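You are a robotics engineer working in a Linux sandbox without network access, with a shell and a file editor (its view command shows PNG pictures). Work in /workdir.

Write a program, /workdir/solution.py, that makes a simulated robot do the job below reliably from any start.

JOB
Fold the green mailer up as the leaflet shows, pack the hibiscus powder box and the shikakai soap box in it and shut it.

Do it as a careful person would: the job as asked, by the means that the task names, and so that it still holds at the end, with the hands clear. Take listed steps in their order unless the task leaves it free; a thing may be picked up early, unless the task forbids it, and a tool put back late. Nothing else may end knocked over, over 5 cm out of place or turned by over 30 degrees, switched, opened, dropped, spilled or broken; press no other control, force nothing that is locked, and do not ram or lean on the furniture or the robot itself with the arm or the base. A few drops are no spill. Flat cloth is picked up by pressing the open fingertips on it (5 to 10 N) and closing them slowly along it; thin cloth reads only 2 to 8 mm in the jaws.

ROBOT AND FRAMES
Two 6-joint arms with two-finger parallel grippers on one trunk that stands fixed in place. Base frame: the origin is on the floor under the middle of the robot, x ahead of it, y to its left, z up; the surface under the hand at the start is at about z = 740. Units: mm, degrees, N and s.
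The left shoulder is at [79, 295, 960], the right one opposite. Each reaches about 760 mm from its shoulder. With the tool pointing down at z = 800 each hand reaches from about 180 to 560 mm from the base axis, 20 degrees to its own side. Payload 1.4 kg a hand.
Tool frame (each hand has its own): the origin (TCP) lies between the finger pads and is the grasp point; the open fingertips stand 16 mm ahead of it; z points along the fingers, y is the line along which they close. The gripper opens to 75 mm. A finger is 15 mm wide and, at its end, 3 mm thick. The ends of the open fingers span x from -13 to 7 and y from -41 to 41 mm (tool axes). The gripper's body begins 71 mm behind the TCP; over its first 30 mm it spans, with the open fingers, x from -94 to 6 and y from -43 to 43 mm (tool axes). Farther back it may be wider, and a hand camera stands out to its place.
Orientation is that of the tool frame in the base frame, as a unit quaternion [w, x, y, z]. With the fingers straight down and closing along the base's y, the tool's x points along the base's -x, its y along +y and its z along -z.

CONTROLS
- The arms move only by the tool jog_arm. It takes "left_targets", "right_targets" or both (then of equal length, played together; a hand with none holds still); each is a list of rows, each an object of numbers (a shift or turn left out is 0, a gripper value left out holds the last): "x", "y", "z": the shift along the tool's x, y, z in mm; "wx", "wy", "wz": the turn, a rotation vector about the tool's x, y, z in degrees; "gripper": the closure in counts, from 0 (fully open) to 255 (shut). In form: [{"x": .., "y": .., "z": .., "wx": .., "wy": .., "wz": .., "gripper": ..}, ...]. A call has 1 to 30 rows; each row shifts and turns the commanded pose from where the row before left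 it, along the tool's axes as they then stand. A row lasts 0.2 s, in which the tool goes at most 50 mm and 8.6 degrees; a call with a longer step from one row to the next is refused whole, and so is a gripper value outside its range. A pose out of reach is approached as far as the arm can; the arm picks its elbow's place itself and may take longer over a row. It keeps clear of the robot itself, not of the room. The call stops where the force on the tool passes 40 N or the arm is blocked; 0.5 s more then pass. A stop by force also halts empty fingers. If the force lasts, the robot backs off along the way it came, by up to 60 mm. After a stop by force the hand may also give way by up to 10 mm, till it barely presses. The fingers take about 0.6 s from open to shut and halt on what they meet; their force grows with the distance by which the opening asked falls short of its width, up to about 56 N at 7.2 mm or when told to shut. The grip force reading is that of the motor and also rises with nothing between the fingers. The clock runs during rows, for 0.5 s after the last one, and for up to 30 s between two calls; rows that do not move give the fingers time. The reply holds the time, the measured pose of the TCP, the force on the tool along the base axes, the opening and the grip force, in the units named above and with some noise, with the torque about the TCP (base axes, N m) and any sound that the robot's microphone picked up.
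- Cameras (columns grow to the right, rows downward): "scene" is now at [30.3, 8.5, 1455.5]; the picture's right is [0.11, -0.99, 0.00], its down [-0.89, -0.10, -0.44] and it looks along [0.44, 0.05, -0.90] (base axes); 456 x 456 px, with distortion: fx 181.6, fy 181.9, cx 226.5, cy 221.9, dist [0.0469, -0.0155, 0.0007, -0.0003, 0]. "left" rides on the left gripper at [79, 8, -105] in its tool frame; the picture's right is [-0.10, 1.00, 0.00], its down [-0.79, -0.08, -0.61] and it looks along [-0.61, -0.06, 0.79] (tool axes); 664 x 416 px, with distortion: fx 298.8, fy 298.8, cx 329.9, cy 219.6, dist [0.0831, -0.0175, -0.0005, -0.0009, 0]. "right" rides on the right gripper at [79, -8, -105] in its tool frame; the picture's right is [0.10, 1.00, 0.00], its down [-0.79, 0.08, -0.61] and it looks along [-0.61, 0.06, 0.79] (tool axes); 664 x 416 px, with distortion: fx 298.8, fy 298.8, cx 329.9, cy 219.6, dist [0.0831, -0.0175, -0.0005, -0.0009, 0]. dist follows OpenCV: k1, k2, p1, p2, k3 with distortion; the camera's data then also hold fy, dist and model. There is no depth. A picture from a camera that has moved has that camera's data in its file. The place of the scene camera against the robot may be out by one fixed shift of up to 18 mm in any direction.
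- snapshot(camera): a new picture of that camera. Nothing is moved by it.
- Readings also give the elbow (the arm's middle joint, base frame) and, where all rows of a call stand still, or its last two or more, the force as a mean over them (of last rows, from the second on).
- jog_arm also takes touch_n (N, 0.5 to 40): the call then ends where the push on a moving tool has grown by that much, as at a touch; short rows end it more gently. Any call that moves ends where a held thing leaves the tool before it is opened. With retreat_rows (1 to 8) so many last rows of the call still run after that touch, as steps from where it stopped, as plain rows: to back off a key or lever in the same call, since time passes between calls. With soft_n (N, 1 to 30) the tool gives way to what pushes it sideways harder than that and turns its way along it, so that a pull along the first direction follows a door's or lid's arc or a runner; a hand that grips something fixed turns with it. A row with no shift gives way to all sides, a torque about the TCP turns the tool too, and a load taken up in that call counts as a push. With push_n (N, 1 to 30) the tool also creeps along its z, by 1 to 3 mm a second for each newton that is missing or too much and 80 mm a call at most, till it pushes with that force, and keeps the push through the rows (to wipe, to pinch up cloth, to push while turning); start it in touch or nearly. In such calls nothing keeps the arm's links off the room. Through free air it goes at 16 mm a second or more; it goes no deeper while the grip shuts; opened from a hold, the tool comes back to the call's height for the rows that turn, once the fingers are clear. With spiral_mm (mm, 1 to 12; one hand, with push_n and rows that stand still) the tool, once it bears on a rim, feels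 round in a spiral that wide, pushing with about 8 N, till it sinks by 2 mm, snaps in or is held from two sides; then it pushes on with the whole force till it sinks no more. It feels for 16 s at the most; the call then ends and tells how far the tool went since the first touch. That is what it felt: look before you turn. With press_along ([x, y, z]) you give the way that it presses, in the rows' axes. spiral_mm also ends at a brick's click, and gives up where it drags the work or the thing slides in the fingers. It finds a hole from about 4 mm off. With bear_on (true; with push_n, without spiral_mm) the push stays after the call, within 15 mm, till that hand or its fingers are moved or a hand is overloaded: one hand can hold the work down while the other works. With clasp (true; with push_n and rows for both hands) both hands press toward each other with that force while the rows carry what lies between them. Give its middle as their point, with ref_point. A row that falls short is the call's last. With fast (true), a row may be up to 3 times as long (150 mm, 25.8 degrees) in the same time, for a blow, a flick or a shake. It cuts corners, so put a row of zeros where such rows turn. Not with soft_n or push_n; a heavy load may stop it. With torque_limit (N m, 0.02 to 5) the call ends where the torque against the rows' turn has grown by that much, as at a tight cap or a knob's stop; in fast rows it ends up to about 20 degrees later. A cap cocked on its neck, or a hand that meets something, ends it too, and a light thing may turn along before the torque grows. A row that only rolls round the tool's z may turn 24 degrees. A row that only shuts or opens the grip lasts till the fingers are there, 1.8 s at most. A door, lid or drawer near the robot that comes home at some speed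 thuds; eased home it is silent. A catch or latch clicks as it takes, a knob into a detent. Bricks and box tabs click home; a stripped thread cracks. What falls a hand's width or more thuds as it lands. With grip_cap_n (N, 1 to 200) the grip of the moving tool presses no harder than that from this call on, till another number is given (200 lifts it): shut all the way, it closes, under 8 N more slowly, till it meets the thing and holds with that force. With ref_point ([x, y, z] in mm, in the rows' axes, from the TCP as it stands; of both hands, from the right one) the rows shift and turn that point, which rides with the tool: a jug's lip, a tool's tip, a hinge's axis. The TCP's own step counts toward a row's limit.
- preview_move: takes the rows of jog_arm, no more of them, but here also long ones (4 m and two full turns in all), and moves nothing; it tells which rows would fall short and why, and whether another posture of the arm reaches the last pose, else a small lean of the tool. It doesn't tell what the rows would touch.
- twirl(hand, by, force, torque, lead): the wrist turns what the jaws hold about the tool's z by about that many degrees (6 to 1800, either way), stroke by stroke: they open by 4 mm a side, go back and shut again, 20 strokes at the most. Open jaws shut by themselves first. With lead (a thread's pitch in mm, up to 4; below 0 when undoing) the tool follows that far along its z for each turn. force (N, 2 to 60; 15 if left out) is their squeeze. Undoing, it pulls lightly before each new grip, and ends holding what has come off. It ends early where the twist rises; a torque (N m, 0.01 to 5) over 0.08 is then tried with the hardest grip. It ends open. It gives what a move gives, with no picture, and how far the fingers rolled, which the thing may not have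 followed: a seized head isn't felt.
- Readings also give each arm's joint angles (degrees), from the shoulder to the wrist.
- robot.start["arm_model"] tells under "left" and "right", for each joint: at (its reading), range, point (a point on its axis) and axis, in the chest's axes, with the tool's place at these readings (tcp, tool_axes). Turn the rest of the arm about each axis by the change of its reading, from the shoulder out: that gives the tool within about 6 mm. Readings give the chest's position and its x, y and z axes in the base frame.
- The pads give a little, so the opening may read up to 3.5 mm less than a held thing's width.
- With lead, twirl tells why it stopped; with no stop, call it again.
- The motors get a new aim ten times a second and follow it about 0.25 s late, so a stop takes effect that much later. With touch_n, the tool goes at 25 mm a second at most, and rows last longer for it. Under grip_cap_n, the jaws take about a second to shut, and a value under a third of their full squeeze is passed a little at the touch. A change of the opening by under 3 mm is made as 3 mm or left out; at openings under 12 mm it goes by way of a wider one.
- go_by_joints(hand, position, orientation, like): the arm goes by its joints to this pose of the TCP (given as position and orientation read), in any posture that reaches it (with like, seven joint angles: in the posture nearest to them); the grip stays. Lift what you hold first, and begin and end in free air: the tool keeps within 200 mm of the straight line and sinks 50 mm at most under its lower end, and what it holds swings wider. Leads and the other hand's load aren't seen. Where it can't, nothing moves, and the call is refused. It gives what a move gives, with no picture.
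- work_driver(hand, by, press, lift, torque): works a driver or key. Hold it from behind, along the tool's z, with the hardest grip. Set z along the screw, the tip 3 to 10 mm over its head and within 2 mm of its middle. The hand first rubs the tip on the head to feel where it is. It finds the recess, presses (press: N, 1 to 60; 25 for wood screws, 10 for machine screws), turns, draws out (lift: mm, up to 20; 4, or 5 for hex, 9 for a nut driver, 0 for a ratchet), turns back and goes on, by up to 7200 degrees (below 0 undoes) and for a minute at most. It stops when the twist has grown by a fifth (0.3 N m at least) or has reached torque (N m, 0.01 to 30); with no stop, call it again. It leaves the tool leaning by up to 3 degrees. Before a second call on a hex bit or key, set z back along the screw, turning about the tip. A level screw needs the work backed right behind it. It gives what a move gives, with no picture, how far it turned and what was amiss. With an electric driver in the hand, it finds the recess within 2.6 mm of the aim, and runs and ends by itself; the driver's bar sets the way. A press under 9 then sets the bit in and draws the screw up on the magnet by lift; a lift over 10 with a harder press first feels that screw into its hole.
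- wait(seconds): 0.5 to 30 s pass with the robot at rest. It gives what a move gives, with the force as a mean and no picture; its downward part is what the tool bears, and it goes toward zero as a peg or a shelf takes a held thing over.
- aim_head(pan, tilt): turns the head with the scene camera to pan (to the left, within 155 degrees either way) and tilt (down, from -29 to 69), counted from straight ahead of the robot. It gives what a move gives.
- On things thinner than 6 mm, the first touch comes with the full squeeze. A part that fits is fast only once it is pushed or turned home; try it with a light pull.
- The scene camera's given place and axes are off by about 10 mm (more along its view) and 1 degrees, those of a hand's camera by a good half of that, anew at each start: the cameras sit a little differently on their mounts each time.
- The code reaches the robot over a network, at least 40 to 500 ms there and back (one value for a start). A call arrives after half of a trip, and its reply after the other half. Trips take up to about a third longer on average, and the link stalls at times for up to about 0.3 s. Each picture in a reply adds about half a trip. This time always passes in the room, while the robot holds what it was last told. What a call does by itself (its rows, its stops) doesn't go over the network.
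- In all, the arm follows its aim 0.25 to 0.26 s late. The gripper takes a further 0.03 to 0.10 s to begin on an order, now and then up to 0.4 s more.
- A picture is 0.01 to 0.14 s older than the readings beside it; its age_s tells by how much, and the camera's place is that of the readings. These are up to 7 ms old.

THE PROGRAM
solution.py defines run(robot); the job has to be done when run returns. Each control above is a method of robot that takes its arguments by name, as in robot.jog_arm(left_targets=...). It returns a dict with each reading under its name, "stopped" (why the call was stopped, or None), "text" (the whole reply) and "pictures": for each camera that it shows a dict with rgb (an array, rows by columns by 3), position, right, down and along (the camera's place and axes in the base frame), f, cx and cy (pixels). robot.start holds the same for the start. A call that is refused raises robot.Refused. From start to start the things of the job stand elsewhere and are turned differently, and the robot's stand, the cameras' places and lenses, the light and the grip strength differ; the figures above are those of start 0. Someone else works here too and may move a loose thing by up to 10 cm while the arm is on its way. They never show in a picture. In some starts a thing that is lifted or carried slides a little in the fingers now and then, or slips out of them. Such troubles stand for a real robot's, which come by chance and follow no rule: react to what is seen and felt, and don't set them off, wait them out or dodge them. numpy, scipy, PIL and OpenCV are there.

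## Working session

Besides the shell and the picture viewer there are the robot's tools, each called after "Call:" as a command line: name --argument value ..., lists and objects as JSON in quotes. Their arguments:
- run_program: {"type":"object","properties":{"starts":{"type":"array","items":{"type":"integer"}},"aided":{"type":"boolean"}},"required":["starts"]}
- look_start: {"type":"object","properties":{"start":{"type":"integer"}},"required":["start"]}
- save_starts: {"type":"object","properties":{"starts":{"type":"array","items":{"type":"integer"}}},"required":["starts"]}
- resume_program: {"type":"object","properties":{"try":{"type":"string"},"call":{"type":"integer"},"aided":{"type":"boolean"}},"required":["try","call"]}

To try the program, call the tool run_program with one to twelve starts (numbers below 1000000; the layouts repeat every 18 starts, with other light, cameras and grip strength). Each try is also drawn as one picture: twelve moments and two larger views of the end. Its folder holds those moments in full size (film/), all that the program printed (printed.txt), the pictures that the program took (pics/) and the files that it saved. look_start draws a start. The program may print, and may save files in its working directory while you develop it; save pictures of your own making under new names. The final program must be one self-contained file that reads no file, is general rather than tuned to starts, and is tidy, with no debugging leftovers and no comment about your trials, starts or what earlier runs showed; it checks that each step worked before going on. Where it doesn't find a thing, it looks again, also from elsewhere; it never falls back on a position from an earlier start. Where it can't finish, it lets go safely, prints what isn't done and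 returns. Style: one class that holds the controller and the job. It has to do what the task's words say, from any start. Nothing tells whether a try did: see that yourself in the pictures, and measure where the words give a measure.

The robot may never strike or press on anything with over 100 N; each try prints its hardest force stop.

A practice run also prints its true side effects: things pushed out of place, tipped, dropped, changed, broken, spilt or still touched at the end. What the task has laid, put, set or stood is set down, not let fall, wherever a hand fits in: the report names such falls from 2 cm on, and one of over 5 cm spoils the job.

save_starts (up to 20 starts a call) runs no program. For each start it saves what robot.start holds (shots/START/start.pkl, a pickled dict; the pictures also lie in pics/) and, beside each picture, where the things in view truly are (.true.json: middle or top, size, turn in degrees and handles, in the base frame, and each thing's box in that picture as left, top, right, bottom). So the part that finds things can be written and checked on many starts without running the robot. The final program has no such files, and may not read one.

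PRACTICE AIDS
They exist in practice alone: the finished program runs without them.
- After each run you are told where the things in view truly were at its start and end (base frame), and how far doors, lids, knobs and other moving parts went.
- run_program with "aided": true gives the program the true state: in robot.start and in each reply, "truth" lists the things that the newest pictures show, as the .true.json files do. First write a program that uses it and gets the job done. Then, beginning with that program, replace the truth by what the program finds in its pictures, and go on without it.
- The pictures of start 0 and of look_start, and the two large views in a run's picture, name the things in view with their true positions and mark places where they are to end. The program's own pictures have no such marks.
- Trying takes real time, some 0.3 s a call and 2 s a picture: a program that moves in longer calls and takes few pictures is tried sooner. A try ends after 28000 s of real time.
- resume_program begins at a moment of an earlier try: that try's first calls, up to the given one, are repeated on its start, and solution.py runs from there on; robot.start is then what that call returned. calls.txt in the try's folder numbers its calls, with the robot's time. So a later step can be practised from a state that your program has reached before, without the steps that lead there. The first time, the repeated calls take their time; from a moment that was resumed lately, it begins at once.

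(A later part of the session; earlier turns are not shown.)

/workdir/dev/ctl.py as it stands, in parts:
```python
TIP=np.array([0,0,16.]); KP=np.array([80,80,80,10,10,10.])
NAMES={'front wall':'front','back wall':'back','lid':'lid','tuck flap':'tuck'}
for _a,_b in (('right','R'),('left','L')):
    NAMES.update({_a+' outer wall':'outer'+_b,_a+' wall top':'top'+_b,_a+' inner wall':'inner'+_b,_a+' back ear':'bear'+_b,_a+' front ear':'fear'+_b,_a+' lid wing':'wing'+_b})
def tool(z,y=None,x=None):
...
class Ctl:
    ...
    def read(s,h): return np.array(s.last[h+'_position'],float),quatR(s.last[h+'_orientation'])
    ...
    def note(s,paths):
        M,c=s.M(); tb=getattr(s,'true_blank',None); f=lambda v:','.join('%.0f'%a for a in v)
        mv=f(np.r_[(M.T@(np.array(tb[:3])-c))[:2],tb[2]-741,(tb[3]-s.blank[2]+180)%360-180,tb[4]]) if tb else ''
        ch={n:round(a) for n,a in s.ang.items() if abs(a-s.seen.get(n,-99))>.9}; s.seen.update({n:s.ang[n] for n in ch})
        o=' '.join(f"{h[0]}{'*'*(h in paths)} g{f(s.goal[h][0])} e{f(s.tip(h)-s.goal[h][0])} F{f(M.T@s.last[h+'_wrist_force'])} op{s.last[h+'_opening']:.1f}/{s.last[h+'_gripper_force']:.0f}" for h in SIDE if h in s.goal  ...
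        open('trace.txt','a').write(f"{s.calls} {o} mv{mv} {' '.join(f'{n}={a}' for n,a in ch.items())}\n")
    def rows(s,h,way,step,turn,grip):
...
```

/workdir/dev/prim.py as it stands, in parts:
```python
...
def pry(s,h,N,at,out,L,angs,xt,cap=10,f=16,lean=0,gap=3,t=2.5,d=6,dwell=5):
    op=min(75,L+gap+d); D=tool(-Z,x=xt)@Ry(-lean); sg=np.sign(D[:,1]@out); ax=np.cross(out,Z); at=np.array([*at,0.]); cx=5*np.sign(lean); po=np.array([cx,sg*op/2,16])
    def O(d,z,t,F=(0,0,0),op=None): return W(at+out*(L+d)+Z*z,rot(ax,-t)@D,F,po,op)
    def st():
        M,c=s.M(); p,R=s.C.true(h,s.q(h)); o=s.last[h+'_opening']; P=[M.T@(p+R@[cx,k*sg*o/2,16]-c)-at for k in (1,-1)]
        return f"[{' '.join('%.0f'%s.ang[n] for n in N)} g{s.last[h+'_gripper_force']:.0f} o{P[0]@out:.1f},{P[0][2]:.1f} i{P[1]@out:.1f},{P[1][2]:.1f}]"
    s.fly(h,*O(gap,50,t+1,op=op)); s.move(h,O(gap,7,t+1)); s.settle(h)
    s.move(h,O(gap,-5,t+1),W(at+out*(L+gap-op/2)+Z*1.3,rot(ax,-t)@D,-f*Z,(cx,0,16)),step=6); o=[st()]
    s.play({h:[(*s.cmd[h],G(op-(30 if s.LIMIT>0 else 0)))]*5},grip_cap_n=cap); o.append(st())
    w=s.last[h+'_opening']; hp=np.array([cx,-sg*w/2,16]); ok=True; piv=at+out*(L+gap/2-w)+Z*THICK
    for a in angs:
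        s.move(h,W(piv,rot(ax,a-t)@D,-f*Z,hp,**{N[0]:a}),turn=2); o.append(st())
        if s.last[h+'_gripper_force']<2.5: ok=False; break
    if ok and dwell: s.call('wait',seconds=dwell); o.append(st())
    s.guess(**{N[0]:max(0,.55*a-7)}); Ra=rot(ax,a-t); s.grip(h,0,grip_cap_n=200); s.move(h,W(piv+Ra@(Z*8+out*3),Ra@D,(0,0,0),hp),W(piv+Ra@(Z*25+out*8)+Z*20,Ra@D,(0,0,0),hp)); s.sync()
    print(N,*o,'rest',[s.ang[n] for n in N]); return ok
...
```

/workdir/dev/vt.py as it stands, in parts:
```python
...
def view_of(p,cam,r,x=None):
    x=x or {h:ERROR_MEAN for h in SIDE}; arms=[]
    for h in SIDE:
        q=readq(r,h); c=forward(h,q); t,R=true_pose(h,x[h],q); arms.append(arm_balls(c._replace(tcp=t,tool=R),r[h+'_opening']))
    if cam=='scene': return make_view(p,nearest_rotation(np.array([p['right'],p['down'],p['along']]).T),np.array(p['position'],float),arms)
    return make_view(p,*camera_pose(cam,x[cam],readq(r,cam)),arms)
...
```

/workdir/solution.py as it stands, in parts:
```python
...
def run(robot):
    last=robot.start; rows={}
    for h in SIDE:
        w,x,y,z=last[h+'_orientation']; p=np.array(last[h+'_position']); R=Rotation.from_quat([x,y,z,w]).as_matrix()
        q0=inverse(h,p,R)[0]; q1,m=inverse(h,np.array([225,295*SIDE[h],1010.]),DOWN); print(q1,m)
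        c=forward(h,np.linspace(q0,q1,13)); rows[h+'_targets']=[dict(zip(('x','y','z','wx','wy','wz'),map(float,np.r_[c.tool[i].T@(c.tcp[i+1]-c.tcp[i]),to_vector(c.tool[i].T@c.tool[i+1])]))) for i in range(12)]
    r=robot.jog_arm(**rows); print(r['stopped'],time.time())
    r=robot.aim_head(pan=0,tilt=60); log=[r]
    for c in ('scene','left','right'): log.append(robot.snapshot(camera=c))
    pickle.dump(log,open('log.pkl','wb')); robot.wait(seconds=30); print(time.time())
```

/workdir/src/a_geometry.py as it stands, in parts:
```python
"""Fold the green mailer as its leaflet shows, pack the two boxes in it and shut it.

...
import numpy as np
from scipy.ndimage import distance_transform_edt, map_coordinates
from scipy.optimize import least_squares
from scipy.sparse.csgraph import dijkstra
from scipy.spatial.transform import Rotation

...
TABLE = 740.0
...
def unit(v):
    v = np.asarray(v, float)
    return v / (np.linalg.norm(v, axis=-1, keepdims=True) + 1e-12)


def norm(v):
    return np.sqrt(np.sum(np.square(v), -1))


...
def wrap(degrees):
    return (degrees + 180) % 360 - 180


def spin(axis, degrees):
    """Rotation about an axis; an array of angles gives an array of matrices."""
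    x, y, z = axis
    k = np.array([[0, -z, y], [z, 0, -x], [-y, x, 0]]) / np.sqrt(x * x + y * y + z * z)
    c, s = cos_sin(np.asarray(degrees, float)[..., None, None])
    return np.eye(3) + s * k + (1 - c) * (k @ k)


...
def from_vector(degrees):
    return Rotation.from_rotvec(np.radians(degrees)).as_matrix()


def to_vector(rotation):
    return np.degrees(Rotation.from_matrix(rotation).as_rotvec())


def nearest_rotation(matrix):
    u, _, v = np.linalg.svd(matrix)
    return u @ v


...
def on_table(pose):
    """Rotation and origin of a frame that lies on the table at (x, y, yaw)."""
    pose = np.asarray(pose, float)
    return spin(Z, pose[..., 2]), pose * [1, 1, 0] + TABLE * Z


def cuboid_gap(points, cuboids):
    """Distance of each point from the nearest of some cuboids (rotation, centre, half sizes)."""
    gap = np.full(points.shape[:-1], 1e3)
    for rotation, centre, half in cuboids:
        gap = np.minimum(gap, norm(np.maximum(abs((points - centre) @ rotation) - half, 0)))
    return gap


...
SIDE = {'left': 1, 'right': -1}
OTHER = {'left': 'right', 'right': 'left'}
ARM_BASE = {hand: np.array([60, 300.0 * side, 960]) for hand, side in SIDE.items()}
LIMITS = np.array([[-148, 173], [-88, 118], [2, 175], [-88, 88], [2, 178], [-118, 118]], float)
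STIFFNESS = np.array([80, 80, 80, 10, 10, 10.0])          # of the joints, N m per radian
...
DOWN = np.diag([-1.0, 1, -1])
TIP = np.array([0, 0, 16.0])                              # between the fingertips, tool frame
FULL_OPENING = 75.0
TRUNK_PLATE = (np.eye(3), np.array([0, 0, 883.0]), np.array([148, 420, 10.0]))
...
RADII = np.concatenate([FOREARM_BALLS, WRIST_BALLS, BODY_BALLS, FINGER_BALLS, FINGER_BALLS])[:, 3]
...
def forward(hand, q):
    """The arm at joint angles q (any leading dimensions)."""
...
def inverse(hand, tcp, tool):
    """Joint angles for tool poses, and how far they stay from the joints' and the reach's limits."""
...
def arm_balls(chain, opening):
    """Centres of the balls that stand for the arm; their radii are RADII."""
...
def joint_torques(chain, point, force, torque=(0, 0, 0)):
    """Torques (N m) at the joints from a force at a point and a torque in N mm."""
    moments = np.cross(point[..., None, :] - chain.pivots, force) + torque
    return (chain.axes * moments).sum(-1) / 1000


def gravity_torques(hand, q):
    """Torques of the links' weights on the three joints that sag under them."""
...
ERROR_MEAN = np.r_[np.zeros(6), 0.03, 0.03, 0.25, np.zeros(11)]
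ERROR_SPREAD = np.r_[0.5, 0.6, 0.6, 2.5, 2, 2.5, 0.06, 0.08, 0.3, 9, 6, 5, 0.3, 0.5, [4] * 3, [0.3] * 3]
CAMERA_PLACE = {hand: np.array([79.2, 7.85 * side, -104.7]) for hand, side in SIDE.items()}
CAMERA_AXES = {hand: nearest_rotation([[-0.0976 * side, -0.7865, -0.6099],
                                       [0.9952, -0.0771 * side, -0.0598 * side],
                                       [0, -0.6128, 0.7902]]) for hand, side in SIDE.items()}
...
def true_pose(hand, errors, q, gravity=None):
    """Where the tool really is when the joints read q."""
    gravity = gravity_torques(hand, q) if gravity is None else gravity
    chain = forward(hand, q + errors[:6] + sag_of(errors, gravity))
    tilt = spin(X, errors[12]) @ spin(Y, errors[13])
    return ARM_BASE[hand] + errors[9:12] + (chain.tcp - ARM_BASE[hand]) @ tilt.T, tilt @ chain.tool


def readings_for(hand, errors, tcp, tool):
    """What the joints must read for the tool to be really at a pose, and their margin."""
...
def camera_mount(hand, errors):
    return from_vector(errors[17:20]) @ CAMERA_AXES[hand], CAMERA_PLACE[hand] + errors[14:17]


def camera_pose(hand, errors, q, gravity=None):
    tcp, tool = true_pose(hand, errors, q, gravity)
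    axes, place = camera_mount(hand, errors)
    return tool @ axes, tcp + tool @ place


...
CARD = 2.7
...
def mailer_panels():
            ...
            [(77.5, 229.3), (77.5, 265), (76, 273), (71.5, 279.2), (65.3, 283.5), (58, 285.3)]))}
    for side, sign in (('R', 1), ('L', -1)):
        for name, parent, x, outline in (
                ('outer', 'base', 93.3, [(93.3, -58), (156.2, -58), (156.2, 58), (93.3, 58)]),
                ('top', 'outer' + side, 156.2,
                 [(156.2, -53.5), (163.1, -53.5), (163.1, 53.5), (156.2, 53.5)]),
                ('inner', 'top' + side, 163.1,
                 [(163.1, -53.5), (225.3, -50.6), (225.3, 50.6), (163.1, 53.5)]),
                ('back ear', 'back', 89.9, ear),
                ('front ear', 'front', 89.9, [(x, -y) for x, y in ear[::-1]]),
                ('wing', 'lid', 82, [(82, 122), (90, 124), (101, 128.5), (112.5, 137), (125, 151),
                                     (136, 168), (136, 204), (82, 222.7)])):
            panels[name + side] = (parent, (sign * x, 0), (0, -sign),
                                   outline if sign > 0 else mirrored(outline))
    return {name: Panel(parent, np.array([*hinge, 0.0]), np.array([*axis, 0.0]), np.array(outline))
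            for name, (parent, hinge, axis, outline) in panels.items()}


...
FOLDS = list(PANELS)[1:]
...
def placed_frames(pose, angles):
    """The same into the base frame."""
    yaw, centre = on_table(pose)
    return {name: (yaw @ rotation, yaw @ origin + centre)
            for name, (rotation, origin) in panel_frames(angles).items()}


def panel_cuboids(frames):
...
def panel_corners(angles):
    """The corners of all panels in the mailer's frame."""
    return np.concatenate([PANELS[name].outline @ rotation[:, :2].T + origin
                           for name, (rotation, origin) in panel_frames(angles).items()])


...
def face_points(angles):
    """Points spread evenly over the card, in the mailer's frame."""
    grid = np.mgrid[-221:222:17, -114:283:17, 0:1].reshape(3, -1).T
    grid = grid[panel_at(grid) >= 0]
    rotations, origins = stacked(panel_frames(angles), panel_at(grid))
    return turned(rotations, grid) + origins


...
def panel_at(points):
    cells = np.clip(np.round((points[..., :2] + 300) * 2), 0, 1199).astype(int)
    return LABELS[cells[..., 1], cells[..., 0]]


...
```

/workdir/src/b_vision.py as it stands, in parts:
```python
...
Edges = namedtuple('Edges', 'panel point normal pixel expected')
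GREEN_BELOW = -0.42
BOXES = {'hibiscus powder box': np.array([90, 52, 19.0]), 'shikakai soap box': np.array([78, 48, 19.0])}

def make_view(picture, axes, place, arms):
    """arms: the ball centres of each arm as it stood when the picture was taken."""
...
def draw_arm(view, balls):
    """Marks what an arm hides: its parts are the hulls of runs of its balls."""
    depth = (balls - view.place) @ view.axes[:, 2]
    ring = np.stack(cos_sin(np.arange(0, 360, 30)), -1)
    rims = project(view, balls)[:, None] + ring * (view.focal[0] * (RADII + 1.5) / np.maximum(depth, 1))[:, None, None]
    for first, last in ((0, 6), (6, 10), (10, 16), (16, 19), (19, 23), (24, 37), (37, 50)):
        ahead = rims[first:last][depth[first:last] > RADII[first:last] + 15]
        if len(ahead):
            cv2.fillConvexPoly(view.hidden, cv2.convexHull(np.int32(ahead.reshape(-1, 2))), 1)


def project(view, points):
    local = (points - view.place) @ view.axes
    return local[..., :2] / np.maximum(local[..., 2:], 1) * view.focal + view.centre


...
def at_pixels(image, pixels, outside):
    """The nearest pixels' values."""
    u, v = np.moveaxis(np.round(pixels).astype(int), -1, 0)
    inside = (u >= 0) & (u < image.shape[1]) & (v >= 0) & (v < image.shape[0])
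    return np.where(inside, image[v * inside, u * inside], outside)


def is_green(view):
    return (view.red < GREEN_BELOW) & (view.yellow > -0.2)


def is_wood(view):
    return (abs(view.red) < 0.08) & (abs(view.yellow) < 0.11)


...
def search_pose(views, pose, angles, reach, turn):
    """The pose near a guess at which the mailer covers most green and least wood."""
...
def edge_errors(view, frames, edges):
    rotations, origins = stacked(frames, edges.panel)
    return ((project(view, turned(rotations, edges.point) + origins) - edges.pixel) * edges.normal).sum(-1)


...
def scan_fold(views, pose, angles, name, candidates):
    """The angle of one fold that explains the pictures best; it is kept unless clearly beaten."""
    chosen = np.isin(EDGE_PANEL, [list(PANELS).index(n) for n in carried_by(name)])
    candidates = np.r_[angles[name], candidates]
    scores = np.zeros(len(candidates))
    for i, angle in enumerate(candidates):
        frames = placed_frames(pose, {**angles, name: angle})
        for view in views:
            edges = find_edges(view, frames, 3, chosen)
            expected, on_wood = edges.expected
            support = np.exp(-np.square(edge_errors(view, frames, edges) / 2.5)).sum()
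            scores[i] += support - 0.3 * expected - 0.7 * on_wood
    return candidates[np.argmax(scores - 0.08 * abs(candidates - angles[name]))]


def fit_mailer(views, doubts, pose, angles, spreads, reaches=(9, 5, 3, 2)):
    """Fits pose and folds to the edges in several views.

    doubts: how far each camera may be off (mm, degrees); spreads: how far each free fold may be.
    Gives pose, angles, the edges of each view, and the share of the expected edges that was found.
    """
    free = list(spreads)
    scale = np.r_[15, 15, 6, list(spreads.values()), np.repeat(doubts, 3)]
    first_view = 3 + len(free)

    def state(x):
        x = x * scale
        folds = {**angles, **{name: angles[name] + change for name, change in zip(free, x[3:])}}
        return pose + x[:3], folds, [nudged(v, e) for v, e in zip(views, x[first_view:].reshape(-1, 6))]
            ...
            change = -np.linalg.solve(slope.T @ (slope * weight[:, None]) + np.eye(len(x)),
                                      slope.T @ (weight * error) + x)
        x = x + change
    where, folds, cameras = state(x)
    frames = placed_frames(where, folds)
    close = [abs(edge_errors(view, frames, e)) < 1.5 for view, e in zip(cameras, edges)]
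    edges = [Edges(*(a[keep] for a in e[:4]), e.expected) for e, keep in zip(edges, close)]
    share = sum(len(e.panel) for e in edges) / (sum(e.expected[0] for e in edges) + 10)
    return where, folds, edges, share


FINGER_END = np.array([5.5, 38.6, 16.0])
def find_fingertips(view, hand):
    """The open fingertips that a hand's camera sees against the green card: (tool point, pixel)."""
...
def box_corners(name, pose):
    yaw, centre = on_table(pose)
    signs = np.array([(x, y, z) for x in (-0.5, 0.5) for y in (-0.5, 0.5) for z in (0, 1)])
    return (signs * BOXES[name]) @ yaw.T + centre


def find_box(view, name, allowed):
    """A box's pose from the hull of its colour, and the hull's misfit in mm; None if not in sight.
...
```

```bash
cd /workdir/src; python3 - <<'E'
p='b_vision.py'; s=open(p).read()
s=s.replace("""    rims = project(view, balls)[:, None] + ring * (view.focal[0] * (RADII + 1.5) / np.maximum(depth, 1))[:, None, None]
""","""    radii = view.focal[0] * (RADII + 3) / np.maximum(depth, 1)
    rims = project(view, balls)[:, None] + ring * radii[:, None, None]
""")
s=s.replace("""    Gives pose, angles, the edges of each view, and the share of the expected edges that was found.
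""","""    The fit's share is the part of the expected edges that was found.
""")
s=s.replace("    return where, folds, edges, share","    return Fit(share, where, folds, cameras, edges)")
s=s.replace("GREEN_BELOW = -0.42\n","Fit = namedtuple('Fit', 'share pose angles views edges')\nGREEN_BELOW = -0.42\n")
s+='''

def solve_arm_errors(errors, pose, sightings, fingertips):
    """Both arms' errors and the flat blank's pose, from its edges and the fingertips in pictures.

    sightings: (hand, joint readings, view, edges); fingertips: (hand, view, tool point, pixel).
    Also gives each sighting's median misfit in pixels.
    """
    gravity = [gravity_torques(hand, q) for hand, q, _, _ in sightings]

    def state(x):
        return pose + x[:3] * [20, 20, 3], {hand: ERROR_MEAN + ERROR_SPREAD * part
                                            for hand, part in zip(SIDE, x[3:].reshape(2, -1))}

    def edge_misfits(x):
        where, arms = state(x)
        frames, misfits = placed_frames(where, {}), []
        for (hand, q, view, edges), torques in zip(sightings, gravity):
            axes, place = camera_pose(hand, arms[hand], q, torques)
            misfits.append(edge_errors(view._replace(axes=axes, place=place), frames, edges))
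        return misfits

    def misfits(x):
        mounts = {hand: camera_mount(hand, arm) for hand, arm in state(x)[1].items()}
        tips = [2 * (project(view._replace(axes=mounts[hand][0], place=mounts[hand][1]), point) - pixel)
                for hand, view, point, pixel in fingertips]
        return np.concatenate([x] + tips + [e * np.sqrt(12 / len(e)) for e in edge_misfits(x)])

    start = np.concatenate([np.zeros(3)] + [(errors[hand] - ERROR_MEAN) / ERROR_SPREAD for hand in SIDE])
    x = least_squares(misfits, start, loss='soft_l1', f_scale=2, max_nfev=15).x
    return *state(x), [np.median(abs(e)) for e in edge_misfits(x)]


# ------------------------------------------------------------------------------------- room

CELL, MAP_CORNER = 5.0, np.array([-200.0, -900.0])
MAP_POINTS = np.dstack([np.mgrid[-200:1100:CELL, -900:700:CELL].transpose(1, 2, 0), np.full((260, 320), TABLE)])
# Maps of distances: to whatever stands on the table, to the room's bounds, in from the table's edge.
Room = namedtuple('Room', 'things bounds support')


def on_map(field, points):
    cells = np.clip(np.round((points[..., :2] - MAP_CORNER) / CELL), 0, np.array(field.shape) - 1)
    return field[cells[..., 0].astype(int), cells[..., 1].astype(int)]


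def depth_inside(mask):
    """Distance of each cell from the mask's border; negative outside."""
    return CELL * (distance_transform_edt(mask) - distance_transform_edt(~mask))


def hull_of(mask):
    corners = cv2.convexHull(np.int32(np.argwhere(mask)[:, ::-1]))
    return cv2.fillConvexPoly(np.zeros(mask.shape, np.uint8), corners, 1) > 0


def discs(points, radii):
    """A mask on the map with a disc round each point."""
    mask = np.zeros(MAP_POINTS.shape[:2], np.uint8)
    for cell, radius in zip((points[:, :2] - MAP_CORNER) / CELL, np.broadcast_to(radii, len(points))):
        cv2.circle(mask, (round(cell[1]), round(cell[0])), round(radius / CELL), 1, -1)
    return mask > 0


def map_room(scene, close_views, mailer, boxes):
    """Free is the table's top round the mailer where it shows bare, and the air from there to the robot."""
    def bare(view, farthest):
        colour = is_wood(view) | is_green(view) | (view.red > 0.075)
        near = (norm(MAP_POINTS - view.place) < farthest) & ((MAP_POINTS - view.place) @ view.axes[:, 2] > 50)
        return near & at_pixels(colour & (view.hidden == 0), project(view, MAP_POINTS), False)

    def patch(mask):
        mask = cv2.morphologyEx(np.uint8(mask), cv2.MORPH_CLOSE, np.ones((3, 3))) | known
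        labels = cv2.connectedComponents(cv2.morphologyEx(mask, cv2.MORPH_OPEN, np.ones((9, 9))))[1]
        return cv2.morphologyEx(np.uint8(labels == on_map(labels, mailer)), cv2.MORPH_CLOSE, np.ones((9, 9))) > 0

    known = np.uint8(discs(np.array([mailer, *boxes]), 45))
    seen = bare(scene, 2000)
    top = hull_of(patch(seen))
    free = patch(np.any([seen] + [bare(view, 2 * (view.place[2] - TABLE)) for view in close_views], 0))
    robot = np.all(abs(MAP_POINTS[..., :2]) <= TRUNK_PLATE[2][:2], -1)
    bounds = hull_of(top | free | robot)
    before = hull_of(top | robot) & ~top
    open_air = cv2.morphologyEx(np.uint8(free | before), cv2.MORPH_CLOSE, np.ones((7, 7))) > 0
    return Room(depth_inside(open_air), depth_inside(bounds), depth_inside(top))
'''
open(p,'w').write(s)
E
cat > c_control.py <<'E'


# ---------------------------------------------------------------------------------- control

# A waypoint in the mailer's frame: the tool's point (tool frame) is to be at place and to put force
# and torque (N mm) on what it touches; opening sets the jaws; folds is how the card then stands.
Way = namedtuple('Way', 'place tool force point opening torque folds',
                 defaults=(np.zeros(3), TIP, None, np.zeros(3), {}))
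# What a rehearsal notes of a waypoint.
Moment = namedtuple('Moment', 'hand tcp tool opening place angles')
Stage = namedtuple('Stage', 'title done action variants')

REST = {hand: inverse(hand, np.array([235, 295.0 * side, 1005]), DOWN)[0] for hand, side in SIDE.items()}
TALLEST_THING = TABLE + 280
POSE_STEP = np.array([20, 20, 7.5])
POSES = np.mgrid[220:621:20, -340:261:20, -180:180:7.5].transpose(1, 2, 3, 0)


class Setback(Exception):
    """A step did not go as it should."""


def at_poses(field, poses):
    """Interpolates a field that is given on POSES."""
    index = (poses - POSES[0, 0, 0]) / POSE_STEP
    index[..., :2] = np.clip(index[..., :2], 0, np.array(field.shape[:2]) - 1)
    return map_coordinates(field, np.moveaxis(index, -1, 0), order=1, mode='grid-wrap')


def blend(a, b, share):
    return a @ from_vector(share * to_vector(a.T @ b))


class MailerJob:
    """Drives the robot through the job.

    Steps are written for the mailer's right side, with the right hand as the worker and the left
    as the helper; flip = -1 mirrors them. While script is a list they are only rehearsed into it.
    """

    def __init__(self, robot):
        self.robot, self.reading = robot, robot.start
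        self.random = np.random.default_rng(0)
        self.errors = {hand: ERROR_MEAN for hand in SIDE}
        self.aim = {hand: self.measured(hand) for hand in SIDE}
        self.bias = {hand: np.zeros(3) for hand in SIDE}
        self.jaws = {hand: FULL_OPENING for hand in SIDE}
        self.goal = {}
        self.holding = set()
        self.load = {hand: None for hand in SIDE}
        self.clicks = 0
        self.flip, self.script = 1, None
        self.pose, self.angles = None, {name: 0.0 for name in FOLDS}
        self.locked = set()
        self.boxes, self.packed = {}, set()
        self.room, self.scene_camera, self.later_zones = None, None, {}

    # ------------------------------------------------------------------------ readings, frames

    def call(self, control, **arguments):
        try:
            self.reading = getattr(self.robot, control)(**arguments)
        except self.robot.Refused as refusal:
            raise Setback(f'{control} was refused: {refusal}') from None
        self.clicks += sum(line.count('click') for line in self.reading['text'].splitlines()
                           if line.startswith('heard'))
        if self.reading['stopped']:
            self.aim = {hand: self.measured(hand) for hand in SIDE}
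            raise Setback(self.reading['stopped'])

    def measured(self, hand):
        w, x, y, z = self.reading[hand + '_orientation']
        return np.array(self.reading[hand + '_position'], float), Rotation.from_quat([x, y, z, w]).as_matrix()

    def joints(self, hand):
        return inverse(hand, *self.measured(hand))[0]

    def opening(self, hand, rehearsed):
        return self.reading[hand + '_opening'] if self.script is None else rehearsed

    def require(self, condition, trouble):
        if self.script is None and not condition:
            raise Setback(trouble)

    @property
    def worker(self):
        return 'right' if self.flip > 0 else 'left'

    @property
    def helper(self):
        return OTHER[self.worker]

    def mirrored(self, angles):
        """Folds as the steps see them, and back."""
        swap = {'R': 'L', 'L': 'R'} if self.flip < 0 else {}
        return {name[:-1] + swap.get(name[-1], name[-1]): angle for name, angle in angles.items()}

    def fold(self, name):
        return self.mirrored(self.angles)[name]

    def expect(self, folds):
        self.angles = {**self.angles, **self.mirrored(folds)}

    def unmirrored(self, way):
        """A waypoint's TCP, orientation, working point, force and torque in the mailer's own frame."""
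        across = np.array([self.flip, 1, 1])
        tool = way.tool * across[:, None] * [1, self.flip, 1]
        return ((way.place - way.tool @ way.point) * across, tool, way.place * across,
                way.force * across, way.torque * across * self.flip)

    def from_base(self, place, tool):
        """A place and an orientation of the base frame as the steps see them."""
        yaw, centre = on_table(self.pose)
        across = np.array([self.flip, 1, 1])
        return (place - centre) @ yaw * across, yaw.T @ tool * across[:, None] * [1, self.flip, 1]

    def reached(self, hand):
        """Where the working point of the hand's last waypoint really is."""
        if self.script is not None:
            return self.goal[hand].place
        tcp, tool = self.from_base(*true_pose(hand, self.errors[hand], self.joints(hand)))
        return tcp + tool @ self.goal[hand].point

    # --------------------------------------------------------------------------------- moving

    def joints_for(self, hand, way):
        """The joint command for a waypoint. The joints are springs, so a force is a deflection."""
        tcp, tool, place, force, torque = self.unmirrored(way)
        yaw, centre = on_table(self.pose)
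        q, margin = readings_for(hand, self.errors[hand], centre + yaw @ tcp, yaw @ tool)
        self.require(margin > -4, 'a pose is out of reach')
        chain = forward(hand, q)
        load = joint_torques(chain, chain.tcp + yaw @ (place - tcp), yaw @ force, yaw @ torque)
        return np.clip(q + np.degrees(load / STIFFNESS), LIMITS[:, 0] + 1, LIMITS[:, 1] - 1)

    def note(self, hand, way):
        self.goal[hand] = way
        self.expect(way.folds)
        if way.opening is not None:
            self.jaws[hand] = float(np.clip(way.opening, 0, FULL_OPENING))
        if self.script is not None:
            tcp, tool, place = self.unmirrored(way)[:3]
            self.script.append(Moment(hand, tcp, tool, self.jaws[hand], place, self.angles))

    def play(self, hand, rows, cap=None):
        """Sends rows of (TCP, orientation, opening or None), given as the readings would be."""
        options = {} if cap is None else {'grip_cap_n': cap}
        for first in range(0, len(rows), 30):
            targets = []
            for tcp, tool, opening in rows[first:first + 30]:
                last_tcp, last_tool = self.aim[hand]
                step = np.r_[(tcp - last_tcp) @ last_tool, to_vector(last_tool.T @ tool)]
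                targets.append(dict(zip(('x', 'y', 'z', 'wx', 'wy', 'wz'), step.tolist())))
                if opening is not None:
                    targets[-1]['gripper'] = round(255 * (1 - opening / FULL_OPENING))
                self.aim[hand] = tcp, tool
            self.call('jog_arm', **{hand + '_targets': targets}, **options)

    def rows_to(self, hand, start, way, step, turn):
        chain = forward(hand, self.joints_for(hand, way))
        shift = chain.tcp + self.bias[hand] - start[0]
        count = max(1, int(np.ceil(max(norm(shift) / step, norm(to_vector(start[1].T @ chain.tool)) / turn))))
        opening = None if way.opening is None else self.jaws[hand]
        return [(start[0] + shift * share, blend(start[1], chain.tool, share), opening)
                for share in np.arange(1, count + 1) / count]

    def move(self, hand, *ways, step=30, turn=8, cap=None):
        """Straight through waypoints, at most step (mm) and turn (degrees) a row."""
        rows = []
        for way in ways:
            self.note(hand, way)
            if self.script is None:
                rows += self.rows_to(hand, rows[-1] if rows else self.aim[hand], way, step, turn)
        self.play(hand, rows, cap)

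    def grip(self, hand, opening, rows=3, cap=200):
        self.move(hand, *[self.goal[hand]._replace(opening=opening)] * rows, cap=cap)

    def settle(self, hand, tolerance=0.8, tries=3):
        """In free air: takes out what friction and weight leave between command and hand."""
        for _ in range(tries):
            miss = self.goal[hand].place - self.reached(hand)
            if norm(miss) < tolerance:
                break
            self.require(norm(miss) < 35, 'the hand is held up by something')
            self.bias[hand] = self.bias[hand] + 0.9 * spin(Z, self.pose[2]) @ (miss * [self.flip, 1, 1])
            self.move(hand, self.goal[hand])

    def dwell(self, seconds):
        if self.script is None:
            self.call('wait', seconds=seconds)

    def balls(self, hand, q, opening):
        tcp, tool = true_pose(hand, self.errors[hand], q)
        return arm_balls(forward(hand, q)._replace(tcp=tcp, tool=tool), opening)

    def room_gap(self, balls, radii):
        things = np.hypot(np.maximum(on_map(self.room.things, balls), 0), np.maximum(balls[..., 2] - TALLEST_THING, 0))
        return (np.minimum(things, on_map(self.room.bounds, balls)) - radii).min(-1)

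    def box_cuboids(self, without=None):
        return [(spin(Z, pose[2]), np.r_[pose[:2], TABLE + BOXES[name][2] / 2], BOXES[name] / 2)
                for name, pose in self.boxes.items() if name != without and name not in self.packed]

    def clearance(self, hand, q, opening, without=None, table=True):
        """The room that an arm and its load have at joint readings q (one a row)."""
        balls, radii = self.balls(hand, q, opening), RADII
        if self.load[hand] is not None:
            tcp, tool = true_pose(hand, self.errors[hand], q)
            balls = np.concatenate([balls, tcp[:, None] + self.load[hand] @ np.swapaxes(tool, 1, 2)], 1)
            radii = np.r_[RADII, np.full(len(self.load[hand]), 10)]
        solids = panel_cuboids(placed_frames(self.pose, self.angles)) + self.box_cuboids(without)
        other = self.balls(OTHER[hand], self.joints(OTHER[hand]), self.jaws[OTHER[hand]])
        gap = np.minimum(cuboid_gap(balls, solids), cuboid_gap(balls, [TRUNK_PLATE]) + 10)
        gap = np.minimum(gap, (cdist(balls.reshape(-1, 3), other) - RADII).min(1).reshape(gap.shape) - 5)
        if table:
            gap = np.minimum(gap, balls[..., 2] - TABLE)
        return np.minimum((gap - radii).min(1), self.room_gap(balls, radii))

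    def detours(self, hand, ends):
        """Postures to fly by: the ends drawn back, raised and set upright, and some high ones."""
        tcps, tools = [], []
        for q in ends:
            chain = forward(hand, q)
            upright = np.degrees(np.arccos(np.clip(-chain.tool[2, 2], -1, 1))) * unit(np.cross(chain.tool[:, 2], -Z))
            inward = unit((ARM_BASE[hand] - chain.tcp) * [1, 1, 0])
            for back, up, near, share in ((45, 0, 0, 0), (100, 0, 0, 0), (0, 50, 0, 0), (0, 120, 0, 0),
                                          (40, 70, 0, 0.3), (0, 130, 50, 0.5), (0, 60, 70, 0),
                                          (0, 200, 30, 0.5), (0, 200, 110, 0.8)):
                tcps.append(chain.tcp - back * chain.tool[:, 2] + up * Z + near * inward)
                tools.append(from_vector(share * upright) @ chain.tool)
        q, margin = inverse(hand, np.array(tcps), np.array(tools))
        spread = self.random.uniform([-20, -10, 70, 20, 60, -100], [60, 45, 130, 80, 120, 100], (24, 6))
        return np.r_[q[margin > 2], spread, [REST[hand]]]

    def route(self, hand, start, end, opening):
        """Joint readings along a path that keeps clear of everything, and the room at each."""
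        nodes = np.r_[[start, end], self.detours(hand, (start, end))]
        gaps = self.clearance(hand, nodes, opening)
        keep = (gaps > min(15, *gaps[:2])) | (np.arange(len(nodes)) < 2)
        nodes, gaps = nodes[keep], gaps[keep]
        balls = self.balls(hand, nodes, opening)[:, ::3]
        length = np.maximum(norm(balls[:, None] - balls).max(-1), 2 * abs(nodes[:, None] - nodes).max(-1))
        cost, legs = length + 40, {}
        while True:
            before, path = dijkstra(cost, indices=0, return_predecessors=True)[1], [1]
            while path[0] != 0:
                path.insert(0, before[path[0]])
            unseen = [leg for leg in zip(path, path[1:]) if leg not in legs]
            if not unseen:
                break
            for a, b in unseen:
                q = np.linspace(nodes[a], nodes[b], int(length[a, b] / 14) + 2)[1:]
                gap = self.clearance(hand, q, opening)
                away = norm(self.balls(hand, q, opening)[:, None, ::3] - balls[:2]).max(-1)
                wanted = np.minimum(32, (gaps[:2] - 3 + 0.25 * away).min(1))
                legs[a, b] = q, gap
                cost[a, b] += np.sum(np.square(np.maximum(wanted - gap, 0)) + 500 * (gap < min(3, *gaps[:2]) - 3))
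        legs = [legs[leg] for leg in zip(path, path[1:])]
        self.require(min(gap.min() for _, gap in legs) > min(3, *gaps[:2]) - 6, 'there is no free way for the arm')
        return legs

    def travel(self, hand, end, opening=None):
        """Flies to a posture, the slower the less room there is."""
        other = OTHER[hand]
        between = cdist(self.balls(hand, end, FULL_OPENING), self.balls(other, self.joints(other), FULL_OPENING))
        if other not in self.holding and (between - RADII - RADII[:, None]).min() < 40:
            self.rest(other)
        start = inverse(hand, *self.aim[hand])[0]
        width = max(self.reading[hand + '_opening'], opening or 0)
        rows, last = [], self.aim[hand]
        for postures, gaps in self.route(hand, start, end, width):
            fine = np.linspace(start, postures[-1], 4 * len(postures) + 1)[1:]
            chain, start = forward(hand, fine), postures[-1]
            for i, (tcp, tool, gap) in enumerate(zip(chain.tcp, chain.tool, np.repeat(gaps, 4))):
                pace = np.clip(gap / 50, 0.4, 1)
                if i == len(fine) - 1 or norm(tcp - last[0]) > 40 * pace or norm(to_vector(last[1].T @ tool)) > 6.3 * pace + 0.4:
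                    rows.append((tcp, tool, None))
                    last = tcp, tool
            if gaps[-1] < 60:
                rows.append(rows[-1])
        if opening is not None:
            rows[len(rows) // 3] = rows[len(rows) // 3][:2] + (opening,)
            self.jaws[hand] = opening
        self.bias[hand] = np.zeros(3)
        self.play(hand, rows, cap=200 if self.load[hand] is None else None)

    def fly(self, hand, way):
        self.note(hand, way)
        if self.script is None:
            self.travel(hand, self.joints_for(hand, way), None if way.opening is None else self.jaws[hand])

    def rest(self, *hands):
        for hand in hands:
            if self.script is not None:
                self.script.append(Moment(hand, *[None] * 5))
            elif abs(inverse(hand, *self.aim[hand])[0] - REST[hand]).max() > 1:
                self.travel(hand, REST[hand], 0)

    def approach(self, hand, hover, *near):
        """Flies to hover, makes sure that the mailer is still there, and comes to rest nearer by."""
        self.fly(hand, hover)
        if self.script is None and not self.holding:
            self.require(not self.mailer_moved(), 'the mailer was moved')
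        self.move(hand, *near)
        self.settle(hand)

    def pinch(self, hand, way, cap=200):
        self.move(hand, way._replace(opening=0), way, way, way, step=6, cap=cap)
        self.check_card(hand)

    def check_card(self, hand):
        self.require(1.0 < self.opening(hand, CARD) < 12, 'the card is not in the jaws')

    def withdraw(self, hand):
        """Lets go of whatever the hand has and draws it out, along its fingers if it can."""
        q = self.joints(hand)
        self.holding.discard(hand)
        tcp, tool = self.measured(hand)
        opening = self.reading[hand + '_opening']
        if self.load[hand] is None and self.clearance(hand, q[None], opening)[0] > 15:
            return
        self.load[hand] = None
        self.jaws[hand] = min(max(opening + 12, 30), FULL_OPENING) if opening > 1 else 0
        rows = [(self.aim[hand][0] + (tcp - self.aim[hand][0]) * share, blend(self.aim[hand][1], tool, share), None)
                for share in (0.25, 0.5, 0.75, 1)] + [(tcp, tool, self.jaws[hand])] * 3
        directions = unit([-tool[:, 2], Z * 0.4 - tool[:, 2], Z - tool[:, 2], Z])
        postures, margin = inverse(hand, tcp + 60 * directions, np.array([tool] * 4))
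        merit = np.minimum(self.clearance(hand, postures, self.jaws[hand]), 25) + 5 * np.minimum(margin, 0)
        direction = directions[np.argmax(merit - 3 * np.arange(4))]
        self.play(hand, rows + [(tcp + direction * d, tool, None) for d in range(10, 61, 10)], cap=200)

    def recover(self):
        """Brings both hands clear and gives the arms a known command again."""
        for action in (self.withdraw, self.rest, self.anchor):
            for hand in sorted(SIDE, key=lambda hand: hand in self.holding):
                for _ in range(3):
                    try:
                        action(hand)
                        break
                    except Setback:
                        continue

    def anchor(self, hand):
        if abs(self.joints(hand) - REST[hand]).max() < 20:
            chain = forward(hand, REST[hand])
            self.call('go_by_joints', hand=hand, position=chain.tcp.tolist(),
                      orientation=np.roll(Rotation.from_matrix(chain.tool).as_quat(), 1).tolist())
            self.aim[hand] = chain.tcp, chain.tool
E
cat > d_looking.py <<'E'

    # -------------------------------------------------------------------------------- looking

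    def view(self, camera):
        picture = self.robot.snapshot(camera=camera)['pictures'][camera]
        arms = [self.balls(hand, self.joints(hand), self.reading[hand + '_opening']) for hand in SIDE]
        if camera != 'scene':
            return make_view(picture, *camera_pose(camera, self.errors[camera], self.joints(camera)), arms)
        given = nearest_rotation(np.transpose([picture[k] for k in ('right', 'down', 'along')]))
        return make_view(picture, *(self.scene_camera or (given, np.array(picture['position'], float))), arms)

    def viewpoints(self, hand, points, heights, opening):
        """Free postures from which the hand's camera sees the points.

        Gives the postures, the cameras' axes and places, and the share of the points in sight.
        """
        count, middle = 4000, points.mean(0)
        leans = self.random.uniform([-40, -45, 0], [40, 10, 0], (count, 3))
        tools = from_vector(leans) @ spin(Z, self.random.uniform(-120, 120, count)) @ DOWN
        tcps = self.random.uniform([-260, -260, heights[0]], [160, 260, heights[1]], (count, 3))
        q, margin = readings_for(hand, self.errors[hand], tcps + np.r_[middle[:2], TABLE], tools)
        q = q[margin > 10]
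        axes, places = camera_pose(hand, self.errors[hand], q)
        local = (points - places[:, None]) @ axes
        right, down = np.moveaxis(local[..., :2] / np.maximum(local[..., 2:], 1), -1, 0)
        free = (down < -0.2) | (abs(right) > 0.1 + opening / 250 + 0.8 * (down + 0.2))
        share = np.mean(free & (abs(right) < 0.95) & (down > -0.64) & (down < 0.55) & (local[..., 2] > 130), 1)
        best = np.argsort(-share)[:250]
        best = best[self.clearance(hand, q[best], opening) > 28]
        self.require(len(best) > 0, 'there is no place to look from')
        return q[best], axes[best], places[best], share[best]

    def close_view(self, hand, points, earlier=(), heights=(90, 300)):
        """A picture of the points from near by, and from another side than the earlier views."""
        q, _, places, share = self.viewpoints(hand, points, heights, 0)
        sight = places - points.mean(0)
        merit = share / np.sqrt(norm(sight)) * np.minimum(1, unit(sight)[:, 2] / 0.7)
        for view in earlier:
            merit *= np.minimum(1, 0.3 + norm(unit(sight) - unit(view.place - points.mean(0))))
        merit *= 1 - 0.001 * abs(q - self.joints(hand)).max(1)
        self.travel(hand, q[np.argmax(merit)], 0)
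        return self.view(hand)

    def card_points(self):
        yaw, centre = on_table(self.pose)
        return np.r_[face_points(self.angles)[::6], panel_corners(self.angles)[::2]] @ yaw.T + centre

    def roughly(self, scene, reach=120, turn=40):
        """The mailer's pose as the scene camera shows it."""
        pose = search_pose([scene], self.pose, self.angles, reach, turn)
        return fit_mailer([scene], [(0.1, 0.01)], pose, self.angles, {}, (3, 2, 2))

    def mailer_moved(self):
        scene = self.view('scene')
        stayed = fit_mailer([scene], [(0.1, 0.01)], self.pose, self.angles, {}, (2, 2))
        found = self.roughly(scene)
        shift = norm((found.pose - self.pose) * [1, 1, 2.5])
        return shift > 15 and found.share > stayed.share + 0.15

    def loose_folds(self):
        return [name for name in FOLDS if not any(name in self.side_folds(side) for side in self.locked)]

    @staticmethod
    def side_folds(side):
        return [name + side for name in ('outer', 'top', 'inner', 'back ear', 'front ear')]

    def read_folds(self, views, pose):
        """Fits the mailer to the views, trying each fold through its whole range."""
        doubts = [(1, 0.2)] * len(views)

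        def fitted(pose, angles, reaches):
            spreads = {name: 4 for name in self.loose_folds() if angles[name] != 0}
            return fit_mailer(views, doubts, pose, angles, spreads, reaches)

        fit = fitted(pose, self.angles, (9, 5, 3))
        angles = dict(fit.angles)
        for name in self.loose_folds():
            angles[name] = scan_fold(fit.views, fit.pose, angles, name, np.arange(-8.0, 125, 4))
        return fitted(fit.pose, angles, (5, 3, 2))

    def look(self, *hands):
        """Measures the mailer's pose and folds with the cameras of free hands."""
        if self.script is not None:
            return
        hands, views = (hands or tuple(SIDE)) * 2, []
        for attempt in range(3):
            for hand in hands[:2]:
                views.append(self.close_view(hand, self.card_points(), views))
            starts = [self.pose, search_pose(views[-2:], self.pose, self.angles, 40, 16)]
            if norm((starts[1] - starts[0]) * [1, 1, 2.5]) < 6:
                starts.pop()
            fit = max((self.read_folds(views[-3:], start) for start in starts), key=lambda fit: fit.share)
            if fit.share > 0.62 - 0.1 * attempt:
                self.pose, self.angles = fit.pose, fit.angles
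                return
            if not self.holding:
                self.rest(*SIDE)
                self.pose = self.roughly(self.view('scene'), 160, 180 if attempt else 60).pose
        raise Setback('the mailer cannot be made out')

    def on_the_table(self, point):
        return self.room is None or on_map(self.room.support, point) > -30

    def spot_boxes(self, scene):
        """Notes the loose boxes that the scene camera shows."""
        for name in sorted(set(BOXES) - self.packed):
            found = find_box(scene, name, self.on_the_table)
            if found and found[1] < 5:
                self.boxes[name] = found[0]

    def locate_box(self, name, hand):
        """Measures a box's pose with a hand's camera, searching for it if it is not where it was."""
        views = []
        for attempt in range(5):
            if attempt or name not in self.boxes:
                self.rest(*SIDE)
                self.boxes.pop(name, None)
                self.spot_boxes(self.view('scene'))
            if name in self.boxes:
                points, heights = box_corners(name, self.boxes[name]), (70, 220)
            else:
                hand, heights = OTHER[hand], (200, 320)
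                points = MAP_POINTS[::8, ::8][self.room.support[::8, ::8] > 0]
                points = points[norm(points - ARM_BASE[hand]) < 700]
            views.append(self.close_view(hand, points, views, heights))
            found = find_box(views[-1], name, self.on_the_table)
            if found and found[1] < 2.5:
                self.boxes[name] = found[0]
                return
        raise Setback(f'the {name} cannot be found')

    def survey(self):
        """Finds the blank, the boxes and the free room from above, with the arms drawn in."""
        for hand in SIDE:
            chain = forward(hand, np.linspace(self.joints(hand), REST[hand], 16))
            self.play(hand, [(tcp, tool, FULL_OPENING) for tcp, tool in zip(chain.tcp, chain.tool)])
        for pan, tilt in ((0, 60), (-30, 55), (30, 55)):
            self.call('aim_head', pan=pan, tilt=tilt)
            scene = self.view('scene')
            self.pose = np.array([390.0, -100, 0])
            fit = self.roughly(scene, 220, 180)
            if fit.share > 0.3:
                self.pose = fit.pose
                self.spot_boxes(scene)
                self.room = map_room(scene, [], self.pose, self.boxes.values())
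                return scene
        raise Setback('the flat mailer is not in sight')

    def sight_blank(self, hand, count, taken):
        """Pictures of the flat blank and the fingertips from postures that differ much."""
        q, axes, places, share = self.viewpoints(hand, self.card_points(), (55, 130), FULL_OPENING)
        tips = CAMERA_AXES[hand].T @ (FINGER_END * [[1, 1, 1], [1, -1, 1]] - CAMERA_PLACE[hand]).T
        sight = np.swapaxes(axes @ tips, 1, 2)
        behind = places[:, None] + sight * (TABLE - places[:, None, 2:]) / np.minimum(sight[..., 2:], -1)
        card = depth_inside(panel_at((MAP_POINTS - on_table(self.pose)[1]) @ spin(Z, self.pose[2])) >= 0)
        on_card = np.mean(on_map(card, behind) > 35, 1)
        weights, chosen = np.array([2, 2, 1, 1, 1, 0.6]), []
        for i in range(count):
            apart = cdist(q * weights, np.array([REST[hand], *taken, *chosen]) * weights).min(1)
            chosen.append(q[np.argmax(apart * np.minimum(share, 0.6)**2 * (1 + on_card * (i % 2) * 2))])
        sightings, fingertips = [], []
        for posture in sorted(chosen, key=lambda posture: posture[5]):
            self.travel(hand, posture, FULL_OPENING)
            view = self.view(hand)
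            pose = search_pose([view], self.pose, {}, 60, 12)
            fit = fit_mailer([view], [(12, 3)], pose, self.angles, {}, (20, 12, 6, 4, 3, 2))
            fingertips += [(hand, view, *tip) for tip in find_fingertips(view, hand)]
            if fit.share > 0.6 and len(fit.edges[0].panel) > 50:
                sightings.append((hand, self.joints(hand), view, fit.edges[0]))
        self.rest(hand)
        return sightings, fingertips

    def calibrate(self):
        """Learns how arms and cameras differ from their readings, with the flat blank as the pattern."""
        sightings, fingertips = [], []
        for _ in range(4):
            scene = self.view('scene')
            before = self.roughly(scene).pose
            for hand in SIDE:
                taken = [q for seen_by, q, _, _ in sightings if seen_by == hand]
                if len(taken) < 6 or sum(tip[0] == hand for tip in fingertips) < 3:
                    more, tips = self.sight_blank(hand, max(8 - len(taken), 4), taken)
                    sightings, fingertips = sightings + more, fingertips + tips
            scene = self.view('scene')
            after = self.roughly(scene).pose
            if norm((after - before) * [1, 1, 2.5]) > 6:
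                self.pose, sightings = after, []
                continue
            for _ in range(2):
                pose, errors, misfits = solve_arm_errors(self.errors, self.pose, sightings, fingertips)
                sightings = [sighting for sighting, misfit in zip(sightings, misfits) if misfit < 1.5]
                if len(sightings) == len(misfits):
                    break
            if all(sum(s[0] == hand for s in sightings) >= 6 and sum(t[0] == hand for t in fingertips) >= 3
                   for hand in SIDE):
                self.pose, self.errors = pose, errors
                self.align_scene(scene, after, sightings)
                return
        raise Setback('the cameras could not be calibrated')

    def align_scene(self, scene, apparent, sightings):
        """Corrects the scene camera so that it agrees with the hands, and maps the room again."""
        for doubt in ((0.1, 0.01), (10, 0.7)):
            fit = fit_mailer([scene], [doubt], apparent, self.angles, {}, (3, 2, 2))
            turn, apparent = spin(Z, self.pose[2] - fit.pose[2]), self.pose
            place = turn @ (fit.views[0].place - on_table(fit.pose)[1]) + on_table(self.pose)[1]
            scene = scene._replace(axes=turn @ fit.views[0].axes, place=place)
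        self.scene_camera = scene.axes, scene.place
        self.spot_boxes(scene)
        views = [view._replace(**dict(zip(('axes', 'place'), camera_pose(hand, self.errors[hand], q))))
                 for hand, q, view, _ in sightings]
        self.room = map_room(scene, views, self.pose, self.boxes.values())
E
sed -i 's/^from scipy.spatial.transform import Rotation/from scipy.spatial.distance import cdist\nfrom scipy.spatial.transform import Rotation/; s/^from scipy.ndimage import distance_transform_edt, map_coordinates/from scipy.ndimage import distance_transform_edt, grey_erosion, map_coordinates/' a_geometry.py
cd /workdir; cat > dev/devwrap.py <<'E'


# ======================= development wrapper (not part of the program) =======================
import pickle, time, os, traceback
np.set_printoptions(precision=1, suppress=True, linewidth=220)
TN={'front wall':'front','back wall':'back','lid':'lid','tuck flap':'tuck'}
for _a,_b in (('right','R'),('left','L')):
    TN.update({_a+' outer wall':'outer'+_b,_a+' wall top':'top'+_b,_a+' inner wall':'inner'+_b,_a+' back ear':'back ear'+_b,_a+' front ear':'front ear'+_b,_a+' lid wing':'wing'+_b})
def sh(n): return n.replace('back ear','be').replace('front ear','fe').replace('outer','o').replace('inner','i').replace('top','t').replace('wing','w')
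def fm(v,d=0): return ','.join(f'%.{d}f'%a for a in v)
class Spy:
    def __init__(s,robot,job): s.r=robot; s.job=job; s.Refused=robot.Refused; s.start=robot.start
    def __getattr__(s,name):
        def f(**kw):
            r=getattr(s.r,name)(**kw); j=s.job; j.calls+=1; j.take_truth(r)
            if name=='snapshot': j.last_pic=(kw['camera'],r['pictures'][kw['camera']])
            return r
        return f
class Dev(MailerJob):
    def __init__(s,robot):
        s.calls=0; s.tang={}; s.tpose=None; s.tbox={}; s.shown={}; s.t0=time.time(); s.npic=0
        MailerJob.__init__(s,Spy(robot,s))
    def log(s,*a): open('trace.txt','a').write(' '.join(map(str,(s.calls,*a)))+'\n')
    def take_truth(s,r):
        piv={}
        for t in r.get('truth') or []:
            n=TN.get(t['name'][13:])
            if n: s.tang[n]=t['now']; piv[n]=t['pivot']
            if t['name'].endswith(' box'): s.tbox[t['name']]=np.array([*t['centre'],t['yaw'],t.get('tilt',0)])
            if t['name']=='green mailer': s.tpose=np.array([*t['centre'][:2],t['yaw']]); s.tlift=(t['centre'][2]-741,t['tilt'])
    def off(s):
        if s.tpose is None or s.pose is None: return ''
        d=s.tpose-s.pose; return 'mv'+fm([*(spin(Z,-s.pose[2])@[*d[:2],0])[:2]*[s.flip,1],wrap(d[2])*s.flip],1)+(' lift%.0f,%.0f'%s.tlift if max(s.tlift)>1 else '')
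    def play(s,hand,rows,cap=None):
        try: MailerJob.play(s,hand,rows,cap)
        finally:
            if rows and s.pose is not None:
                ch={n:round(a) for n,a in s.tang.items() if abs(a-s.shown.get(n,0))>1.5}; s.shown.update({n:s.tang[n] for n in ch}); r=s.reading; o=f'{hand[0]} n{len(rows)}'
                if hand in s.goal and norm(s.reached(hand)-s.goal[hand].place)<40: o+=f" g{fm(s.goal[hand].place)} e{fm(s.reached(hand)-s.goal[hand].place)} F{fm(spin(Z,-s.pose[2])@r[hand+'_wrist_force']*[s.flip,1,1])} op{r[hand+'_opening']:.1f}/{r[hand+'_gripper_force']:.0f}"
                else: o+=' fly '+fm(r[hand+'_position'])+' e%.0f'%norm(s.measured(hand)[0]-s.aim[hand][0])
                s.log(o,s.off(),' '.join(f'{sh(n)}={a}' for n,a in s.mirrored(ch).items()),'CLICK'*('heard: click' in r['text']),r['stopped'] or '')
    def view(s,camera):
        v=MailerJob.view(s,camera); os.makedirs('v',exist_ok=True)
        pickle.dump(dict(cam=camera,pic=s.last_pic[1],read={k:a for k,a in s.reading.items() if k!='pictures'},x=s.errors,scene=s.scene_camera,pose=s.pose,angles=s.angles,tpose=s.tpose,tang=dict(s.tang),tbox=dict(s.tbox),locked=set(s.locked)),open(f'v/{s.calls:04d}.pkl','wb')); return v
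    def read_folds(s,views,pose):
        f=MailerJob.read_folds(s,views,pose); s.share=f.share; return f
    def look(s,*hands):
        if s.script is not None: return
        t=time.time(); MailerJob.look(s,*hands)
        s.log('LOOK %.2f %.0fs'%(s.share,time.time()-t),fm(s.pose),s.off(),' '.join(f'{sh(n)}={a:.0f}'+(f'/{s.tang[n]:.0f}' if n in s.tang and abs(s.tang[n]-a)>2 else '') for n,a in s.angles.items() if abs(a)>2 or abs(s.tang.get(n,0))>2))
    def locate_box(s,name,hand):
        MailerJob.locate_box(s,name,hand); s.log('BOX',name[:4],fm(s.boxes[name]),'true',fm(s.tbox.get(name,[])))
    def save(s,name):
        d={k:v for k,v in s.__dict__.items() if k not in('robot','reading','last_pic')}; d['room']=tuple(s.room) if s.room else None; d['goal']={}
        pickle.dump(d,open(f'state_{s.calls}.pkl','wb')); s.log('SAVE',name,'t%.0f real%.0f'%(s.reading['time'],time.time()-s.t0))
    def load_state(s,run,call):
        s.__dict__.update(pickle.load(open(f'/workdir/runs/{run}/state_{call}.pkl','rb'))); s.room=Room(*s.room); s.t0=time.time()
E
cat > dev/b.sh <<'E'
# sh dev/b.sh [main file]: development build
cd /workdir; cat src/[a-f]_*.py dev/devwrap.py dev/${1:-main}.py > solution.py; python3 -c "import ast;ast.parse(open('solution.py').read())"
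E
cat > dev/m1.py <<'E'
def run(robot):
    s=Dev(robot); s.survey(); s.save('survey'); s.calibrate(); s.save('cal'); s.log('CAL',fm(s.pose),s.off(),*[fm(e,1) for e in s.errors.values()])
    for _ in range(2): s.look()
    for n in BOXES: s.locate_box(n,'left')
    s.recover(); s.save('end')
E
sh dev/b.sh m1
```

```text
(no output)
```

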